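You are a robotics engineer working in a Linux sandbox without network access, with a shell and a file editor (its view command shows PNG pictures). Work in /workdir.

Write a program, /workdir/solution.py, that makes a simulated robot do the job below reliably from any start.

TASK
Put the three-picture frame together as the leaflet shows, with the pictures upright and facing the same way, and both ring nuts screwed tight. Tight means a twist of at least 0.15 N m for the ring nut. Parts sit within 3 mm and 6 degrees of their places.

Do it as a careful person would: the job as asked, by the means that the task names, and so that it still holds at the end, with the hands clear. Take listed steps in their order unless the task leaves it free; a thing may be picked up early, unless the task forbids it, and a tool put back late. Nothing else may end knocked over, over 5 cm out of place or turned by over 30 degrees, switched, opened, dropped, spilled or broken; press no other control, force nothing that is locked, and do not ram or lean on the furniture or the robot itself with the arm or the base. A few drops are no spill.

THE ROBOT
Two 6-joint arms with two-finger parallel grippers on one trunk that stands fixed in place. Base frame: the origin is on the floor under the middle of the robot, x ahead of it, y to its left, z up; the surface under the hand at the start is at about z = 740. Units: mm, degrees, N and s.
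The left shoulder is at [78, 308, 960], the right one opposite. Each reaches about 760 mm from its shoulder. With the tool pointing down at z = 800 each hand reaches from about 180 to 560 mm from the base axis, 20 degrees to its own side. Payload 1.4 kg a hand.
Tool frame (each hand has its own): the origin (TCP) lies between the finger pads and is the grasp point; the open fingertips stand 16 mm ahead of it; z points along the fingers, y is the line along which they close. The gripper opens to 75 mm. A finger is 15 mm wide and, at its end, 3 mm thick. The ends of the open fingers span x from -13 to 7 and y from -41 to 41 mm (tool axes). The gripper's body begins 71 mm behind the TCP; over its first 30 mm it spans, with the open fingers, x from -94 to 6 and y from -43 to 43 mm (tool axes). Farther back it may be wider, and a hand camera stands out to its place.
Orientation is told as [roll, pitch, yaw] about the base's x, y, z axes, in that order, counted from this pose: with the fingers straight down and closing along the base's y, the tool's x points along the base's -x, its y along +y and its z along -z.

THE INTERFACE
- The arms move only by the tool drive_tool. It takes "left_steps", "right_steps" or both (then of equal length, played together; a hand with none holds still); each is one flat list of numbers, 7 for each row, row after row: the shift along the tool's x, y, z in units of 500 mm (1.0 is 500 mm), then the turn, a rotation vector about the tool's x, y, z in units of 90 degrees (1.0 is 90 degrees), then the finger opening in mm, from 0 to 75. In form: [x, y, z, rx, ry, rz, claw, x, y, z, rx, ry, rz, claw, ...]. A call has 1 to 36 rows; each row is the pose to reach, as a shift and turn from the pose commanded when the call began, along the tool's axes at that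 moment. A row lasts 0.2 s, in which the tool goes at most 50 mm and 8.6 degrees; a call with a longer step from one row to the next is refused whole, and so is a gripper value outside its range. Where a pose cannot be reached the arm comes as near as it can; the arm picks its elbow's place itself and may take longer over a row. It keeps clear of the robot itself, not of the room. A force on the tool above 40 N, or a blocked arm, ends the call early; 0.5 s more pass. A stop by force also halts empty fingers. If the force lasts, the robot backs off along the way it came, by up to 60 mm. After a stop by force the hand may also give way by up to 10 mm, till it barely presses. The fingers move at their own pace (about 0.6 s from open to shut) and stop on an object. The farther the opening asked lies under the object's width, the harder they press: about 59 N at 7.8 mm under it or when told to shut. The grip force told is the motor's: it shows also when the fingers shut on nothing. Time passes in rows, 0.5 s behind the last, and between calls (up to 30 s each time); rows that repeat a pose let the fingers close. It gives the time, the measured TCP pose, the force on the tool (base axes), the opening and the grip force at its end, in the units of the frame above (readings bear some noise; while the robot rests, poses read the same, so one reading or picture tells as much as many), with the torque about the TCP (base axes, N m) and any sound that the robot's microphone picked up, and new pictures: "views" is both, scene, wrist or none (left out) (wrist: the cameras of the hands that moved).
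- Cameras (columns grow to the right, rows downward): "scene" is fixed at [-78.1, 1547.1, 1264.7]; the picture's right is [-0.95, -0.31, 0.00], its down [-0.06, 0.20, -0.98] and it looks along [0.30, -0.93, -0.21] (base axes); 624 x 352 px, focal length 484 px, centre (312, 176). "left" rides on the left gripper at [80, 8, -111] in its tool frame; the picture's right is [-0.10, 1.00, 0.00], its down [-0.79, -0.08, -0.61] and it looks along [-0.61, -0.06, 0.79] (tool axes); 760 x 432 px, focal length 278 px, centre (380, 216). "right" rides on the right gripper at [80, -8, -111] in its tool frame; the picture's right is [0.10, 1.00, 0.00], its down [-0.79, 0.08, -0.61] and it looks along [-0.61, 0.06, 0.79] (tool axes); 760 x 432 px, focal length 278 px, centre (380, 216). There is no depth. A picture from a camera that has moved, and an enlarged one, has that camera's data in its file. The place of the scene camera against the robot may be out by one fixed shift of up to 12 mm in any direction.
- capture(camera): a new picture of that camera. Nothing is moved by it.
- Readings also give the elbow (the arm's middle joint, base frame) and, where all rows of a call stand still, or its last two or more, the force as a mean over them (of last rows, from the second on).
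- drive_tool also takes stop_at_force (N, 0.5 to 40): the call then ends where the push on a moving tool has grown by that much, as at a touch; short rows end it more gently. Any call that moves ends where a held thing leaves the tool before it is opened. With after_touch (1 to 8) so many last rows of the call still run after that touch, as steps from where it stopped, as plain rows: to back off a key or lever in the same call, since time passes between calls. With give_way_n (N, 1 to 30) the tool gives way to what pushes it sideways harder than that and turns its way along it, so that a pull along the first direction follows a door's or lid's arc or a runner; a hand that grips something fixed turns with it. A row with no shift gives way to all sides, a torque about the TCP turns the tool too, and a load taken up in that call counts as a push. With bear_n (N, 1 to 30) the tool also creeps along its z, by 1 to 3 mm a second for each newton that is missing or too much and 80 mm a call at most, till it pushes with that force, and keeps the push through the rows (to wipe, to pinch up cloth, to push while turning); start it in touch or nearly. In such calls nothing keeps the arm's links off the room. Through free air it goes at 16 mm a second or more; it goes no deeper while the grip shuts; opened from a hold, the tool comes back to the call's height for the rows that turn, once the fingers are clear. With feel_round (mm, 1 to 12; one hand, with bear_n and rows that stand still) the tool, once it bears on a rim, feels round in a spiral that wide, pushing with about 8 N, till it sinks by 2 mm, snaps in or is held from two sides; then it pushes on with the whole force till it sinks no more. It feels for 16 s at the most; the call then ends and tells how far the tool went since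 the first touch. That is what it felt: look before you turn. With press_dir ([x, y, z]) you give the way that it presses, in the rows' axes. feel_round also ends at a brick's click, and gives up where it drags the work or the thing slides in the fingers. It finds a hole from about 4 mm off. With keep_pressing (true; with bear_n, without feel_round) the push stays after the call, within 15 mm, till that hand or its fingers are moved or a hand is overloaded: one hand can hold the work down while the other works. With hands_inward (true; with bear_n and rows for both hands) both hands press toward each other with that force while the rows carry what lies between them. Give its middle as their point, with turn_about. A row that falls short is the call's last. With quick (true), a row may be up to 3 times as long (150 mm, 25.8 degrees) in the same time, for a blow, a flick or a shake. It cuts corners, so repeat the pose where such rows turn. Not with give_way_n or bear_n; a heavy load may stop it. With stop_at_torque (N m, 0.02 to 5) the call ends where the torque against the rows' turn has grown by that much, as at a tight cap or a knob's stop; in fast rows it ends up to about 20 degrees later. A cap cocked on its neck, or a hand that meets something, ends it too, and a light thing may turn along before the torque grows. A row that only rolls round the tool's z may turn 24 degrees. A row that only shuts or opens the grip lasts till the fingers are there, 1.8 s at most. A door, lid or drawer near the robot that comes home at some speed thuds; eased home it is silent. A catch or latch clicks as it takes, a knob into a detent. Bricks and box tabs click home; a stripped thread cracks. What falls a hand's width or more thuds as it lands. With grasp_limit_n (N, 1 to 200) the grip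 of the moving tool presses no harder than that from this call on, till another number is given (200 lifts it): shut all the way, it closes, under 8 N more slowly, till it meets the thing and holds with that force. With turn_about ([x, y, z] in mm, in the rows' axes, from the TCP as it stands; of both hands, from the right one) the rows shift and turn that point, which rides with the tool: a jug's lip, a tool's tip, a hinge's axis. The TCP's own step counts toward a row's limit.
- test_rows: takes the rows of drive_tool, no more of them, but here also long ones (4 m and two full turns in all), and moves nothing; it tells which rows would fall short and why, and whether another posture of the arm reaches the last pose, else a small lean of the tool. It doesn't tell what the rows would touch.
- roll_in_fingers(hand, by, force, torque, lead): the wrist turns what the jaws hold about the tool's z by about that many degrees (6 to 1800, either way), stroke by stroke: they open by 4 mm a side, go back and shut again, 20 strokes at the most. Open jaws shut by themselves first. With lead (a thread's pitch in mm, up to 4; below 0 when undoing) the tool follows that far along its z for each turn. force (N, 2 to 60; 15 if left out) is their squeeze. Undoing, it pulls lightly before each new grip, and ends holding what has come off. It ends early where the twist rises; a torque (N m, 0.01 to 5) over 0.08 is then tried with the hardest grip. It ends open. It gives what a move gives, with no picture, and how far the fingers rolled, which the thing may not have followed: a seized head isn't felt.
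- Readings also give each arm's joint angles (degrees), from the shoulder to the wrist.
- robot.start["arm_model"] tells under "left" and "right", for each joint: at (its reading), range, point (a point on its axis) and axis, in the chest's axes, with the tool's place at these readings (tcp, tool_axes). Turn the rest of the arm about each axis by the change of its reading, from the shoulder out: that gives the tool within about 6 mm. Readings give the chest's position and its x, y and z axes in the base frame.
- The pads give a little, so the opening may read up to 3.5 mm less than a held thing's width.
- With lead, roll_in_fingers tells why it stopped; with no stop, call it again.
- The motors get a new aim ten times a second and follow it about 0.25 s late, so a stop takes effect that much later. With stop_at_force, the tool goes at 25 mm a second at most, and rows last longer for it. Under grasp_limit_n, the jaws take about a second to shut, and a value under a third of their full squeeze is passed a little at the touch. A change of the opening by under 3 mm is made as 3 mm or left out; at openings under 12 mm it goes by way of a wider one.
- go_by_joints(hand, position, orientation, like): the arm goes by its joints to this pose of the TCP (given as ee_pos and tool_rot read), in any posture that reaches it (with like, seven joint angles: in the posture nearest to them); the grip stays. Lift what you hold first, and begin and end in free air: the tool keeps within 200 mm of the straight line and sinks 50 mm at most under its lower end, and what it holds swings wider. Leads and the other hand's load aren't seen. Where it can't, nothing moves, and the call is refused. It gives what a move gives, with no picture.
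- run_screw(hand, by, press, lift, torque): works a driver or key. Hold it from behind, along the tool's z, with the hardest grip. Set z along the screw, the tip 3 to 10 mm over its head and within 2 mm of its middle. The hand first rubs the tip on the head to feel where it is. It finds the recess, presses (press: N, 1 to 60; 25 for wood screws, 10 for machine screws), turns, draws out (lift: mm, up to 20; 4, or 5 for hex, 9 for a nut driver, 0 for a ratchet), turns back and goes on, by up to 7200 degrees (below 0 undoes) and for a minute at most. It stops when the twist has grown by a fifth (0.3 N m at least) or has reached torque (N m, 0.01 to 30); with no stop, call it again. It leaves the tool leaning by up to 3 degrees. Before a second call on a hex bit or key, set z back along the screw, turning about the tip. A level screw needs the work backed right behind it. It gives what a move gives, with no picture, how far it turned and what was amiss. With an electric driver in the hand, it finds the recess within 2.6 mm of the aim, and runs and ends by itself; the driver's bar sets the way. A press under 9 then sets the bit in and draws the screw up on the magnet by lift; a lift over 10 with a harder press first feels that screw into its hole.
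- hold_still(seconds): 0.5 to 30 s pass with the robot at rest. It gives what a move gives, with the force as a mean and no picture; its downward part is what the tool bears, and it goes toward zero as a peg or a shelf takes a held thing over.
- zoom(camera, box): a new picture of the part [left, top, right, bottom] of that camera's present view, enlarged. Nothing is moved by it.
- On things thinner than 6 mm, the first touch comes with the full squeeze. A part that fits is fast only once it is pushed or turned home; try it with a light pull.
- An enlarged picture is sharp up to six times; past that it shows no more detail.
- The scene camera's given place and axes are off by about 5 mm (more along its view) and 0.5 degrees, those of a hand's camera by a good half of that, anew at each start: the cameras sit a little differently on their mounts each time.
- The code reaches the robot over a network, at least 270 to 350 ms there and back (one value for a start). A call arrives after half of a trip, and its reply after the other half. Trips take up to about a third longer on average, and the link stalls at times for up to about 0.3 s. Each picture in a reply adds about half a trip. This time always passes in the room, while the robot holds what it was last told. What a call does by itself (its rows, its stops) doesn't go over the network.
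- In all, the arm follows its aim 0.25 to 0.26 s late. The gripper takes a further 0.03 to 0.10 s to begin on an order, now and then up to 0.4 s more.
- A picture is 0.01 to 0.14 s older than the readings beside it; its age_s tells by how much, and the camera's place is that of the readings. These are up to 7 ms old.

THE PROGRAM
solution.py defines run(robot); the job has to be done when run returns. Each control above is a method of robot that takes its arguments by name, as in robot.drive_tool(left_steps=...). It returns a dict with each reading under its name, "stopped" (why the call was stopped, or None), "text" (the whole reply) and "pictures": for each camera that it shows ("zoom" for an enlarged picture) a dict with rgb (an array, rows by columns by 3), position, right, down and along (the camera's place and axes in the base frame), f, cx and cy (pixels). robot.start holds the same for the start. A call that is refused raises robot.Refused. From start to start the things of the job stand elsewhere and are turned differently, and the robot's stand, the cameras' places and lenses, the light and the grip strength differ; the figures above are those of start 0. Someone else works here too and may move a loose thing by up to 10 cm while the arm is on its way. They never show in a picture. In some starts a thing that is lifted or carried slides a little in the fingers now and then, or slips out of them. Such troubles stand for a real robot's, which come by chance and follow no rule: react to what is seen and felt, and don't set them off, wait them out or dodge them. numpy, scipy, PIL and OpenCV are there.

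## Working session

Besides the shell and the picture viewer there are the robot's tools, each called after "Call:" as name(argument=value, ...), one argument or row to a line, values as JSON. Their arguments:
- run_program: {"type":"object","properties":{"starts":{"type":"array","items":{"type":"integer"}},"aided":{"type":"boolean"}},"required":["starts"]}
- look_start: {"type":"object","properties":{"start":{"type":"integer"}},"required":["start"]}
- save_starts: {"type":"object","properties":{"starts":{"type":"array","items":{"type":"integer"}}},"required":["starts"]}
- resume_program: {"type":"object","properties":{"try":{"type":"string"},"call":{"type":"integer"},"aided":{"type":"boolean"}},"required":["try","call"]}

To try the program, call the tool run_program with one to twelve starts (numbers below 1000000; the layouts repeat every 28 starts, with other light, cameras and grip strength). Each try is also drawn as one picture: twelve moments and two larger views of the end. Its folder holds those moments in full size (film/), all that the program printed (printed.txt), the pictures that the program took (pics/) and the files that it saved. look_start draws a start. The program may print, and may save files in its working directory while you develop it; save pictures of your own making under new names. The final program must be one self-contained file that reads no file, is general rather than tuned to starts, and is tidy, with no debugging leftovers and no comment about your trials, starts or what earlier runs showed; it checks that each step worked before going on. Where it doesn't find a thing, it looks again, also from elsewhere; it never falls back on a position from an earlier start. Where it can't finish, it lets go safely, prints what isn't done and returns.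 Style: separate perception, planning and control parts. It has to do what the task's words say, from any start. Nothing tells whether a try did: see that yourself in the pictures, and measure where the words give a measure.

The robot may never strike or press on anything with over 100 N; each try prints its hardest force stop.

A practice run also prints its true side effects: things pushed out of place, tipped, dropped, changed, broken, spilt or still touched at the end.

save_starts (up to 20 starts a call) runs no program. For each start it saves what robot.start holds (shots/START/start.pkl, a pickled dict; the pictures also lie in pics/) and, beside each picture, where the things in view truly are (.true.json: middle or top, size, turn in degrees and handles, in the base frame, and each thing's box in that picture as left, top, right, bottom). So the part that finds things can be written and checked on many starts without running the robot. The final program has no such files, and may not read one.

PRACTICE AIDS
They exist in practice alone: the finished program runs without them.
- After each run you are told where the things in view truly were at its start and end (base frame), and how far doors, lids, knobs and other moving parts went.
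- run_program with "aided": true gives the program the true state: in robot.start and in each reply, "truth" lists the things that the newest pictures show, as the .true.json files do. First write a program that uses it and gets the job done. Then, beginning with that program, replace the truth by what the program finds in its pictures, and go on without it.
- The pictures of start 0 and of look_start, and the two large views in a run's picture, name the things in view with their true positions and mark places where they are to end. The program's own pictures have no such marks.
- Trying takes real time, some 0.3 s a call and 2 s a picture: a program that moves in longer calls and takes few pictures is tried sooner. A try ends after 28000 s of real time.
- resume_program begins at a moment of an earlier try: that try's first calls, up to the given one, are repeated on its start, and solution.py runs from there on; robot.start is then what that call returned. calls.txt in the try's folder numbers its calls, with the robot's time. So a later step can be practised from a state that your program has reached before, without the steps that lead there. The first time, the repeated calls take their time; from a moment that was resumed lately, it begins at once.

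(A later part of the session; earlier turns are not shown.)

```bash
cd /workdir && cat src/dev_resume.py && cat src/dev_spin.py && wc -l src/*.py && cat mk.sh
```

```text
def step_done(job, name):
    note('DONE c%d' % CALLS[0], 't%d' % LOG[-1]['t'], name); checkpoint(job, 'c%d' % CALLS[0]); NOTES.pop(); dump()
def run(robot):
    try:
        job = restore(robot, BLOB); job.link.read(robot.start); job.__dict__.setdefault('fallen', FALLEN)
        for name, step in job.steps()[FIRST:LAST]:
            if not job.attempt(step): print('not done', name); break
            step_done(job, name)
        job.leave()
    except Exception: traceback.print_exc(); note('CRASH', traceback.format_exc()[-300:])
    finally: dump()
_release, _settled = Assembly.release, Assembly.settled
N = [0]
def release_t(self, thing, opening):
    N[0] += 1
    if N[0] == 1:
        self.goal = self.goal._replace(place=self.goal.place @ turn(2, 90))
        thing.place = thing.place @ shift(3, 0, 7)
        raise Trouble('test arrived')
    if N[0] == 2:
        Assembly.settled = lambda self, *s: False
    _release(self, thing, opening)
Assembly.release = release_t
    35 src/dev_base.py
     6 src/dev_blind.py
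     2 src/dev_blob.py
    19 src/dev_collect.py
    10 src/dev_full.py
    20 src/dev_ik.py
    18 src/dev_j.py
    10 src/dev_lost.py
    11 src/dev_nut.py
    43 src/dev_post.py
     2 src/dev_posts.py
    16 src/dev_probe.py
     6 src/dev_prof.py
    11 src/dev_resume.py
    12 src/dev_spin.py
     8 src/dev_survey.py
    10 src/dev_tilt.py
    79 src/dev_truth.py
    55 src/off.py
   234 src/p10_geom.py
   269 src/p20_fit.py
   168 src/p30_parts.py
   138 src/p40_spot.py
   231 src/p50_map.py
   247 src/p60_plan.py
   101 src/p61_grips.py
   166 src/p70_ctrl.py
   285 src/p80_skills.py
   185 src/p85_survey.py
   551 src/p90_job.py
     8 src/p99_run.py
  2956 total
#!/bin/bash
# ./mk.sh            -> the final single file (logging lines stripped)
# ./mk.sh dev files  -> development build
python3 - "$@" <<'P'
import sys, glob, re
parts = [open(f).read().strip('\n') for f in sorted(glob.glob('/workdir/src/p[0-9]*.py'))]
text = '\n\n\n'.join(parts) + '\n'
if len(sys.argv) > 1:
    text += ''.join(open(f).read() for f in ['/workdir/src/dev_base.py'] + sys.argv[1:])
else:
    text = ''.join(l for l in text.splitlines(True) if not re.match(r'\s*(note\(|note_discovery\(|report\(|step_done\(|SCORE\[)', l))
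open('/workdir/solution.py', 'w').write(text)
P
cd /workdir && python3 -c "import solution"
```

```bash
cd /workdir && cat src/p90_job.py
```

```text
# ======================================================================================================================
# The job
# ======================================================================================================================

PICTURE_PLACES = {"flower": 81.1, "elephant": 0.0, "fish": -81.1}
HOLDER_PLAY = spread(0.35, 0.5, 0.05, 0.03, 0.2, 0.1)
SEATED = {POST: spread(0.25, 0.25, 0.1, 0.1, 0.1, 1.0), HEAD: spread(0.6, 0.6, 0.15, 0.04, 0.3, 0.2)}
WIGGLES = ((0, 0), (-2, 0), (2, 0), (0, 3), (0, -3), (-2, 3), (-2, -3), (2, 3), (2, -3))
# The joints' friction makes up as much as 0.15 N m of the twist that is read.
TIGHT_READING, FIRM_READING = 0.35, 0.45
# The hand that puts a part in, the part's kind, its place on the foot rail, the things that are seen with it, and the
# points that frame the pictures of it.
Goal = namedtuple("Goal", "hand kind place others frames")


class Assembly(Surveyor):
    """The steps of the leaflet."""

    def __init__(self, robot):
        super().__init__(robot)
        self.foot, self.holder, self.goal = None, None, None

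    def steps(self):
        """What is to be done, in order. The first nut waits just over the head rail, so that it does not lever the
        rail's other end up."""
        return [("finding the parts", self.take_stock),
                *[(f"post {k + 1}", partial(self.set_post, SOCKETS[socket])) for k, socket in enumerate((1, 0, 2, 3))],
                *[(f"picture {k + 1}", self.set_card) for k in range(3)],
                ("the head rail", self.set_head),
                ("putting on the right ring nut", partial(self.set_nut, -ROD)),
                ("running down the right ring nut", partial(self.screw, -ROD, False)),
                ("putting on the left ring nut", partial(self.set_nut, ROD)),
                ("tightening the left ring nut", partial(self.screw, ROD, True)),
                ("tightening the right ring nut", partial(self.screw, -ROD, True))]

    def attempt(self, step):
        """Does a step, and starts it again after trouble; tells whether it was done."""
        self.goal = None
        for count in range(10):
            try:
                if not (count and self.recover(keep=count % 2)):
                    step()
                return True
            except Exception as trouble:    # whatever went wrong, the hands must not be left in the work
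                print(f"Trouble: {trouble}.")
                note('TROUBLE c%d' % CALLS[0], trouble, '' if isinstance(trouble, Trouble) else 'CRASH ' + traceback.format_exc()[-500:])
        return False

    def recover(self, keep):
        """Brings the hands clear and the map up to date. With `keep`, what is still in the fingers stays there.
        Tells whether the part has turned out to be in its place."""
        thing = self.held()
        if thing and self.goal and self.arrived(thing):
            self.world.remove(thing)
            thing = None
        for hand in sorted(self.hands, key=lambda hand: len(self.planner.load(hand))):
            arm = self.arms[hand]
            if not thing or thing.carrier is not hand:
                arm.set_jaws(np.clip(hand.opening + 15, 40, WIDEST) if arm.jaws < 20 else arm.jaws)
            arm.centre /= 2
            self.world.jolted(hand)
            self.draw_clear(hand)
        if thing:
            self.park(self.other(thing.carrier))
        if thing and (keep or self.caught(thing)):
            self.check_hold(thing)
            return False
        if thing:
            self.put_away(thing)
        for hand in self.hands:
            self.park(hand)
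            self.world.distrust(hand)
        if self.goal and self.goal.kind in self.missing() and self.settled():
            return True
        if self.foot:
            self.survey()
        if self.foot and tilt_of(self.foot.place) > 3:
            self.stand_up()
        return False

    def arrived(self, thing):
        """Whether a held part is in its place. A nut near its rod counts as that unless it is seen elsewhere, since
        once the thread has it, lifting it would take the frame along."""
        if thing.kind is NUT and self.off_goal(thing)[0] < 25:
            self.bumped(thing.carrier)
            try:
                self.check_hold(thing, *self.goal.others, frames=self.goal.frames)
            except Trouble:
                return True
        note('arrived?', *self.off_goal(thing))
        return self.off_goal(thing)[0] < 4

    def stand_up(self):
        """Takes a frame that has tipped by its head rail, and seats it in its holder again."""
        head = self.at(HEAD, 0)
        upright = self.holder.pose @ head.place
        move = self.planner.next_move(head, head_grips(), [upright], (), self.shunned)
        self.approach(move.hand, head, move.grip)
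        arm, tool = self.arms[move.hand], inv(head.pose) @ move.hand.pose
        arm.set_jaws(0, 2, grasp_limit_n=FULL_SQUEEZE)
        arm.glide(*(shift(z=np.array([1.0, -3])) @ upright @ tool), pace=3, learn=0)
        note('stood up', offset(upright @ tool, move.hand.pose), LOG[-1]['F'], truth_of('head rail', upright[:3, 3]))
        arm.set_jaws(move.grip.opening)
        arm.glide(move.hand.pose @ shift(z=-40), pace=10, learn=0)
        self.bumped(move.hand)

    def put_away(self, thing):
        """Puts a held thing down on a free spot, or else where it was taken."""
        rest = LYING if thing.kind is NUT and tilt_of(self.home) > 45 else np.eye(4)
        spots, grip = self.spots(thing, rest) if thing.kind in (POST, NUT) else [], self.move.grip
        try:
            self.check_hold(thing)
            self.put_down(thing, self.planner.easiest(thing, grip, [self.home, *spots], 0), grip.opening)
        except Trouble:
            if not thing.carrier:
                raise
            self.put_back(thing, grip.opening)

    def leave(self):
        """Lets go of everything and takes the hands out of the way."""
        for _ in range(2):
            try:
                thing = self.held()
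                for hand in self.hands:
                    if self.arms[hand].jaws < 20 and not (thing and thing.carrier is hand):
                        self.arms[hand].set_jaws(60)
                    self.draw_clear(hand)
                if thing and self.caught(thing):
                    self.let_go(thing, self.move.grip.opening)
                elif thing:
                    self.put_away(thing)
                for hand in self.hands:
                    self.park(hand)
                return
            except Exception as trouble:
                print(f"Trouble: {trouble}.")

    def part(self, kind):
        """The loose things of a kind; only the one in the fingers if there is one."""
        things = self.loose(kind)
        if not things:
            raise Trouble(f"no {kind.name} is to be seen")
        return [thing for thing in things if thing.carrier] or things

    def at(self, kind, y):
        """The part of a kind that sits in the frame at this y; None if there is none."""
        built_in = [thing for thing in self.every(kind) if thing.carrier is self.foot]
        return next((thing for thing in built_in if abs(thing.place[1, 3] - y) < 15), None)

    def take_stock(self):
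        for hand in self.hands:
            self.park(hand)
            self.calibrate(hand)
        self.survey()
        if not self.every(FOOT):
            raise Trouble("the foot rail is not to be seen")
        foot = self.every(FOOT)[0]
        for hand in self.hands:
            for slant in (0.7, 0.1):
                side = SENSE[hand.side]
                near_half = foot.pose[:3, 3] - (0, 60 * side, 0)
                self.go(hand, self.planner.viewpoint(hand, near_half, 260, (0.5, slant * side, -1)))
                self.eyes[hand].fit(self.eyes[hand].shoot(), foot)
            self.park(hand)
        self.foot, self.holder = foot, self.every(HOLDER)[0]
        self.world.hand_over(self.holder, None)
        self.world.put(foot, np.eye(4), HOLDER_PLAY, self.holder)
        report(self)

    def spots(self, thing, rest=np.eye(4)):
        """Free places, near the holder and in the trays, where a thing may be put down to take it anew."""
        places = [self.foot.pose @ shift(x, y, TABLE - RAIL_TOP)
                  for x, y in ((-105, -70), (-105, 0), (-105, 70), (110, 0))]
        places += [tray.pose @ shift(x, 5, 5) for tray in self.every(TRAY) if tray.pose[1, 3] > 0 for x in (20, 110)]
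        along, step = (range(-140, 141, 35), 180) if thing.kind is HEAD else ((0,), 45)
        free = self.planner.clearance(stack(places), lattice(0, along, 36, 32), [thing]) > 0
        spots = [place @ turn(2, yaw) @ rest for place in stack(places)[free] for yaw in range(0, 360, step)]
        return [spot for spot in spots if self.planner.clearance(spot[None], thing.kind.balls, [thing])[0] > 1]

    def bumped(self, hand):
        """After a touch on the frame, which has some play in its holder."""
        self.world.jolted(hand)
        self.world.put(self.foot, np.eye(4), HOLDER_PLAY, self.holder)

    def watch(self, thing, place, frames, others, sights=()):
        """Sets up two views of the place on the frame where a held thing is to go in: the holding hand's and one
        across it, or else the free hand's along two sights. Returns a function that looks from them."""
        hand, watcher = thing.carrier, self.other(thing.carrier)
        frames = [apply(self.foot.pose, corners_of(box)) for box in frames]
        self.goal = Goal(hand, thing.kind, place, others, frames)
        point, lookouts = np.mean(frames, (0, 1)), [] if sights else [Lookout(hand, None)]
        across, before = unit(np.cross(point - hand.camera[:3, 3], EZ)), None
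        for wanted in sights or [np.array([across, -across]) - 0.4 * EZ]:
            for room in (18, 45):
                with suppress(Trouble):
                    joints = self.planner.viewpoint(watcher, frames, 270 if sights else 230, wanted, room, before)
                    self.go(watcher, joints)
                    lookouts.append(Lookout(watcher, joints))
                    note('  view', unit(point - hand.camera[:3, 3]), point - watcher.camera[:3, 3], 'q', hand.joints)
                    break
            shot, before = self.eyes[watcher].shoot(), point - watcher.camera[:3, 3]
            for body in others:
                self.eyes[watcher].fit(shot, body)
        shot = self.eyes[hand].shoot()
        for body in others:
            self.eyes[hand].fit(shot, body)
        return partial(self.check_hold, thing, *others, lookouts=lookouts, frames=frames)

    def off_goal(self, thing):
        """How many mm and degrees a part is from the place that it is being put in."""
        miss = offset(self.foot.pose @ self.goal.place, thing.pose)
        return np.linalg.norm(miss[:3]), np.abs(miss[3:]).max()

    def settled(self, *sights):
        """Looks for the part at the place that it was to go in, from one side after another; it is left on the map if
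        it is there. A sight of None is the view from where the hand is."""
        hand, kind, place, others, _ = self.goal
        doubt = spread(0.2, 0.2, 1, 2, 2, 10) if kind is NUT else spread(0.8, 0.8, 2.5, 0.7, 0.7, 3)
        spins, tolerance = ((0, 90, 45, -45), (3, 180)) if kind is NUT else ((0,), (3, 4))
        thing, found = self.world.add(kind, place, doubt, self.foot), False
        try:
            for wanted, spin in itertools.product((*sights, (1, 0.5, -0.7), (1, -0.5, -0.7), (1, 0, -0.3)), spins):
                if wanted and not spin:
                    self.park(self.other(hand))
                    middle = apply(self.foot.pose @ place, kind.middle)
                    self.go(hand, self.planner.viewpoint(hand, middle, 240, wanted, 35))
                    self.eyes[hand].fit(self.eyes[hand].shoot(), self.foot)
                self.world.put(thing, place @ turn(2, spin), doubt, self.foot)
                found = self.look(hand, thing, *others) and all(np.less(self.off_goal(thing), tolerance))
                note('SETTLED', kind.name, found, offset(place, thing.place), truth_of(NAMES[kind.name], apply(thing.pose, kind.middle)))
                if found:
                    break
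        finally:
            if not found:
                self.world.remove(thing)
            elif kind in SEATED:
                self.world.put(thing, place, SEATED[kind], self.foot)
        return found

    def release(self, thing, opening):
        """Lets go of a part, and checks that it has settled in its place."""
        self.let_go(thing, opening)
        self.world.remove(thing)
        if not self.settled(None):
            raise Trouble(f"the {thing.kind.name} has not settled in its place")

    def set_post(self, y):
        """Tips a post so that a corner dips into the socket, slides that into the socket's corner, and rights it."""
        foot, outer = self.foot, abs(y) > 100
        grips = post_grips(outer)
        hovering = stack([np.eye(4), shift(z=20) @ turn(1, -6), shift(z=20) @ turn(1, 6)])
        seats = [foot.pose @ shift(0, y, -SOCKET_DEPTH) @ hovering @ turn(2, yaw) for yaw in (0, 180)]
        loose = self.part(POST)
        costs = [self.planner.next_move(post, grips, seats, (), self.shunned).cost for post in loose]
        distances = np.linalg.norm([post.pose[:3, 3] - seats[0][0, :3, 3] for post in loose], axis=1)
        post = loose[np.argmin(np.minimum(costs, 2) + distances / 1000)]
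        if tilt_of(post.pose) > 45:
            rest = LYING_POSTS[round(abs(post.pose[2, 1]))]
            move = self.fetch(post, lying_post_grips(), self.spots(post), self.spots(post, rest))
            self.put_down(post, move.place, move.grip.opening)
        move = self.fetch(post, grips, seats, self.spots(post))
        hand, facing = move.hand, turn(2, 0 if (inv(foot.pose) @ move.place)[0, 0] > 0 else 180)
        seat = shift(0, y, -SOCKET_DEPTH) @ facing
        side = -np.sign(y) if outer else SENSE[hand.side]
        corner = np.array([10, 9 * side, 0])

        def tipped(dx, dy, height, tilt=6):
            about_corner = pose(corner) @ turn(1, tilt) @ turn(0, -side * tilt) @ pose(-corner)
            return shift(dx, y + side * dy, height) @ about_corner @ facing

        def press(*stroke):
            self.lower(post, foot, [tipped(*step) for step in stroke], apply(facing, corner))
            note('    corner', stroke[-1], corner_at(), offset(foot.pose @ seat, post.pose)[3:], np.array(LOG[-1]['F']))

        def corner_at():
            return (apply(inv(foot.pose) @ post.pose @ facing, corner) - corner - (0, y, 0)) * (1, side, 1)

        self.carry(post, foot.pose @ shift(z=28) @ tipped(-3, -3, 0))
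        look = self.watch(post, seat, [((-12, y - 25, -10), (12, y + 25, 75))], [foot])
        for _ in range(5):
            self.peck(post, foot, tipped(-3, -3, 0), apply(facing, [corner]), look, (1.3, 1.3), 4)
            push = np.full(2, 2.0)
            for _ in range(3):
                press((*push, corner_at()[2] - 2.5))
                if corner_at()[2] < -3.5 or corner_at()[:2].max() > 3.5 or corner_at()[:2].min() > -0.3:
                    break
                push += 3 * (corner_at()[:2] < -0.3)
            if corner_at()[:2].max() < 3.5:
                press((*push, -8, 3))
                press((*push / 2, -12, 0), (0, 0, -13, 0))
            self.bumped(hand)
            look()
            note('  seen', offset(foot.pose @ seat, post.pose))
            if offset(foot.pose @ seat, post.pose)[2] < 3.5:
                break
            self.arms[hand].glide(shift(z=22) @ hand.pose, pace=8, learn=0)
        else:
            raise Trouble("the post does not go into its socket")
        self.release(post, 29 if outer and move.grip.width < 19 else move.grip.opening)

    def sway(self, post):
        """Posts stand loosely in their sockets; one that is touched may lean."""
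        upright = next(shift(0, y, -SOCKET_DEPTH) for y in SOCKETS if self.at(POST, y) is post)
        facing = turn(2, 0 if post.place[0, 0] > 0 else 180)
        self.world.put(post, upright @ facing, spread(0.25, 0.25, 0.1, 2.5, 2.5, 1.0), self.foot)

    def set_card(self):
        """Leads the nearest picture into the grooves where the leaflet has it, and lets it slide home."""
        card = min(self.part(CARD), key=lambda card: card.pose[0, 3])
        wanting = [name for name, y in PICTURE_PLACES.items() if not self.at(CARD, y)]
        y = PICTURE_PLACES[min(wanting, key=lambda name: abs(wrap(card.hue - ART_HUES[name])))]
        foot, top, posts = self.foot, POST_HEIGHT - SOCKET_DEPTH, [self.at(POST, s) for s in SOCKETS if abs(s - y) < 45]
        move = self.fetch(card, card_grips(), [foot.pose @ shift(0, y, np.array([top - 22, top + 12]))])
        corners = np.array([(0, -35, 0), (0, 35, 0)], float)

        def sunk():
            """How deep the higher corner is between the posts; nought if an edge is not in line with its groove."""
            self.bumped(move.hand)
            for post in posts:
                self.sway(post)
            look()
            gaps = []
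            for post in posts:
                edge = apply(inv(post.pose) @ card.pose, [(0, 35 * np.sign(post.place[1, 3] - y), z) for z in (0, 70)])
                gaps.append(edge[0] + (edge[1] - edge[0]) * (POST_HEIGHT - edge[0, 2]) / (edge[1, 2] - edge[0, 2]))
                gaps[-1][2] = edge[0, 2] - POST_HEIGHT
            note('  grooves', *gaps, *[offset(foot.pose, p.pose @ turn(2, 0 if p.place[0, 0] > 0 else 180))[3:5] for p in posts])
            return -np.max(gaps, 0)[2] * np.all(np.abs(gaps)[:, :2] < (5, 8.2))

        self.carry(card, foot.pose @ shift(0, y, top + 24))
        look = self.watch(card, shift(y=y), [((-10, y - 50, top - 30), (10, y + 50, top + 70))], [foot, *posts])
        for tries in range(8):
            look()
            a, b = (apply(inv(foot.pose) @ post.pose, (0, 0, POST_HEIGHT)) for post in posts)
            mouth = shift(*(a + b)[:2] / 2, top) @ turn(2, np.degrees(np.arctan2(a[0] - b[0], b[1] - a[1])))
            note('  mouth', a, b)
            rate = self.peck(card, foot, mouth, corners, look, (0.5, 0.4), 4.5, tries)
            depth = sunk()
            if 0.3 < depth < 3:
                self.arms[move.hand].dip(4 * rate)
                depth = sunk()
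            if depth >= 3:
                self.lower(card, foot, [shift(0, y, top - 19)])
                if sunk() > 8:
                    break
            self.lower(card, foot, [shift(0, y, top + 20)], pace=8)
            self.world.loosen(card, spread(0, 0, 0, 0, 0, 2))
        else:
            raise Trouble("the picture does not go into the grooves")
        note('card in', offset(foot.pose @ shift(0, y, 0), card.pose))
        for post in posts:
            self.sway(post)
        self.release(card, move.grip.opening)

    def set_head(self):
        foot, head = self.foot, self.part(HEAD)[0]
        goals = [foot.pose @ shift(z=np.array([70, 120])) @ turn(2, yaw) for yaw in (0, 180)]
        move = self.fetch(head, head_grips(), goals, self.spots(head))
        hand, facing = move.hand, turn(2, 0 if (inv(foot.pose) @ move.place)[0, 0] > 0 else 180)
        side, holes = -SENSE[hand.side], np.array([(0, -ROD, 0), (0, ROD, 0)])

        def height():
            self.bumped(hand)
            look()
            note('  ends', *(apply(inv(foot.pose) @ head.pose @ facing, holes) - holes))
            return apply(inv(foot.pose) @ head.pose, holes)[:, 2].max()

        def press(top, level, stroke, wiggles):
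            """Pushes the rail down from `top` toward `level`, a little aside where it sticks; returns its height."""
            for dx, dy in wiggles:
                if top > level:
                    self.lower(head, foot, [shift(dx, dy, z) @ facing for z in stroke])
                    top = height()
            return top

        self.carry(head, foot.pose @ shift(z=ROD_TOP + 25) @ facing)
        self.look(hand, head)
        ends = [((-17, y - 25, 0), (17, y + 25, 125)) for y in (-125, 125)]
        sights = [(1, 0.7 * side, -0.5), (-0.35, side, -0.6)]
        look = self.watch(head, shift(z=HEAD_SEAT) @ facing, ends, [foot], sights)
        self.world.loosen(head, spread(0, 12, 0, 0, 0, 0))
        look()
        for tries in range(8):
            self.peck(head, foot, shift(z=ROD_TOP) @ facing, holes, look, (0.9, 0.7), 9, tries)
            top = height()
            if top < ROD_TOP - 1.7:
                top = press(top, 89, (92, 82), WIGGLES[:2])
            if top <= 89:
                break
            self.lower(head, foot, [shift(z=ROD_TOP + 20) @ facing], pace=8)
        else:
            raise Trouble("the head rail does not go onto the rods")
        if press(top, HEAD_SEAT + 1.7, (82, 65), WIGGLES) > HEAD_SEAT + 1.7:
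            raise Trouble("the head rail does not go down onto the posts")
        self.release(head, move.grip.opening)

    def lay_down(self, nut):
        """Takes a nut that leans on something by its barrel, and lets it fall over on a free spot. Tells whether
        there was need and a way to do that."""
        tilt, roll = tilt_of(nut.pose), inv(stance(nut)) @ nut.pose
        if abs(tilt - LYING_TILT) < 15 and abs(wrap(yaw_of(roll), 180)) < 45:
            return False
        rest = shift(z=-apply(turn(1, tilt) @ roll, NUT.balls[:, :3])[:, 2].min()) @ turn(1, tilt)
        self.move = move = self.planner.next_move(nut, leaning_nut_grips(tilt), self.spots(nut, rest), (), self.shunned)
        note('move leaning', tilt, yaw_of(roll), '%.2f' % move.cost, move.hand.side, move.place[:3, 3])
        if move.cost > 2:
            return False
        self.take(move.hand, nut, move.grip)
        self.put_down(nut, move.place @ roll, move.grip.opening + 20)
        return True

    def fetch_nut(self, goals):
        """Gets the nearest loose nut into a hand, after bringing it into the open if it is hard to grip where it is."""
        nut = min(self.part(NUT), key=lambda nut: nut.pose[0, 3])
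        for bearable in (2.2, 2.4, 2.8, None):
            nut = nut if nut.carrier else self.inspect(nut)
            tilt = tilt_of(nut.pose)
            grips = lying_nut_grips() if tilt > 45 else standing_nut_grips()
            spots = self.spots(nut, LYING if tilt > 45 else np.eye(4))
            if nut.carrier or tilt < 45 or not bearable:
                break
            if self.lay_down(nut):
                continue
            if self.planner.next_move(nut, grips, goals, spots, self.shunned).cost < bearable:
                break
            self.drag(nut, grips)
        return nut, self.fetch(nut, grips, goals, spots)

    def set_nut(self, y):
        """Slips a nut over the tip of a rod, as far as the thread, where it stays by itself."""
        if self.at(NUT, y):
            return
        foot, top = self.foot, shift(0, y, ROD_TOP)
        goals = [foot.pose @ top @ shift(z=np.array([-5, 12])) @ turn(2, yaw) for yaw in range(0, 360, 20)]
        nut, move = self.fetch_nut(goals)
        hand, mouth = move.hand, top @ turn(2, yaw_of(inv(foot.pose) @ move.place))

        def sunk():
            self.bumped(hand)
            look()
            note('  nut at', offset(foot.pose @ mouth, nut.pose))
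            miss = (inv(foot.pose @ top) @ nut.pose)[:3, 3]
            return np.hypot(*miss[:2]), -miss[2]

        self.carry(nut, foot.pose @ shift(z=25) @ mouth)
        self.arms[hand].set_jaws(0, 2, grasp_limit_n=FULL_SQUEEZE)
        perch = shift(z=THREAD_START - ROD_TOP) @ mouth
        look = self.watch(nut, perch, [((-12, y - 18, 55), (12, y + 18, 140))], [foot, *self.every(HEAD)])
        for tries in range(8):
            rate = self.peck(nut, foot, mouth, np.zeros((1, 3)), look, (0.6, 0.6), 5, tries)
            aside, depth = sunk()
            # If the thread has caught the nut after all, a short lift shows it; a long one would take the frame along.
            for push, enough in ((3.5, 3.8), (6, 3.8), (9, 3.0), (-6, 3.0), (12, 3.0)):
                if 0.4 < depth < enough and aside < 1 + 0.6 * depth:
                    self.arms[hand].dip(push * rate)
                    aside, depth = sunk()
            if aside < 3.5 and depth > 3.0:
                break
            self.lower(nut, foot, [shift(z=16) @ mouth])
        else:
            raise Trouble("the ring nut does not go onto the rod")
        self.release(nut, move.grip.opening)

    def best_swing(self, nut):
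        """The hand, the grip and the yaws, clockwise, of the longest easy stroke about a nut's axis."""
        axis, yaws, options = pose(nut.pose[:3, 3]), np.arange(270.0, -271, -5), []
        for hand, lean in itertools.product(self.hands, (10, 15, 20, 25, 30, 35)):
            tools = shift(z=np.array([3.0, -8]))[:, None] @ axis @ turn(2, yaws) @ turning_grip(0, lean).tool
            easy = yaws[strain(hand.joints_for(tools)).max(0) < 0.4]
            for run in np.split(easy, np.flatnonzero(np.diff(easy) < -5) + 1):
                stroke = run[max(0, len(run) - 37) // 2:][:37]
                options.append((5 * len(stroke) - 2.5 * lean, hand, turning_grip(0, lean), stroke))
        return max(options, key=lambda option: option[0])[1:]

    def screw(self, y, tighten):
        """Runs a nut down stroke by stroke, till it is just over the head rail or, with `tighten`, till it is tight."""
        foot, nut = self.foot, self.at(NUT, y)
        hand, grip, yaws = self.best_swing(nut)
        arm, eye = self.arms[hand], self.eyes[hand]
        note('swing', hand.side, yaws[0], yaws[-1], 180 - tilt_of(grip.tool))

        def tools(yaws):
            return foot.pose @ shift(0, y, nut.place[2, 3]) @ turn(2, yaws) @ grip.tool

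        def swing(start, end, learn=0.0):
            way = np.linspace(start, end, int(abs(end - start) / 5) + 1)
            return arm.follow(hand.joints_for(tools(way)), learn)[hand.side + "_moment"][2]

        def look(turned=0.0):
            shot = eye.shoot(apply(foot.pose, lattice((-12, 12), (y - 20, y + 20), (70, 130))))
            for body in (foot, *self.every(HEAD)):
                eye.fit(shot, body)
            place = shift(0, y, nut.place[2, 3] + turned * THREAD_PITCH / 360) @ turn(2, yaw_of(nut.place) + turned)
            supports = {}
            for slip, give in itertools.product((0, 45, -45, 90), (0.4, 2.0)):
                if max(supports.values(), default=0) < 0.7:
                    self.world.put(nut, place @ turn(2, slip), spread(0.25, 0.25, give, 0.7, 0.7, 18), foot)
                    fit = eye.trial(shot, nut)
                    supports[slip, give] = fit.support * fit.found
            slip, give = max(supports, key=supports.get)
            self.world.put(nut, place @ turn(2, slip), spread(0.25, 0.25, give, 0.7, 0.7, 18), foot)
            if not eye.fit(shot, nut).found:
                raise Trouble("the ring nut is not seen on its rod")
            note('  nut z %.2f' % nut.place[2, 3], 'slip %.0f' % yaw_of(inv(place) @ nut.place), len(supports), truth_of('ring nut', nut.pose[:3, 3]), truth_of('head rail', nut.pose[:3, 3]))

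        def stroke(yaw, free):
            """Turns the nut by its `free` degrees and, to tighten it, on by small steps till it is firm or the grip
            gives. Returns the yaw reached and the highest twist read."""
            end, twists = yaws[-1] if tighten else max(yaw - free, yaws[-1]), [0.0]
            arm.set_jaws(0, grasp_limit_n=FULL_SQUEEZE if tighten and yaw - free > end else TURNING_SQUEEZE)
            while yaw > end and hand.opening > 12 and twists[-1] < FIRM_READING:
                aim = max(yaw - max(free, 10), end)
                try:
                    twists.append(swing(yaw - 5, aim))
                    note('    twist', aim, twists[-1], hand.opening)
                except Trouble:
                    reached = np.abs(hand.joints_for(tools(yaws), loosely=True) - hand.joints).max(1).argmin()
                    aim = min(yaws[reached], yaw - 5)
                yaw, free = aim, free - (yaw - aim)
                if max(twists) >= max(TIGHT_READING, twists[-1] + 0.08):
                    break
            arm.set_jaws(grip.opening)
            self.bumped(hand)
            return yaw, max(twists)

        self.park(self.other(hand))
        arm.set_jaws(grip.opening, 1)
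        middle, yaw = yaws[len(yaws) // 2], yaws[0]
        self.go(hand, hand.joints_for(tools(middle) @ shift(z=-45)))
        for back in (15, 0):
            look()
            arm.glide(tools(middle) @ shift(z=-back), learn=0.7)
        swing(middle, yaw, 0.4)
        look()
        for _ in range(45):
            start, free = yaws[0], 5 * np.floor((nut.place[2, 3] - HEAD_TOP - 0.8) / THREAD_PITCH * 72)
            if free < 35 and not tighten:
                break
            if tighten and free < start - yaws[-1]:
                # The fingers would slip off the ring's edges, so they go past them to the barrel.
                start = yaws[np.argmax(np.abs(wrap(yaw_of(nut.place) + 75 - yaws[:-4], 180)) < 40)]
            if start != yaw:
                swing(yaw, start, 0.4)
            yaw, twist = stroke(start, free)
            look(yaw - start)
            if nut.place[2, 3] < HEAD_TOP + 1.5 and twist >= TIGHT_READING:
                break
        else:
            raise Trouble("the ring nut does not run down its rod")
        swing(yaw, middle)
        arm.glide(tools(middle) @ shift(z=-45), pace=10, learn=0)
```

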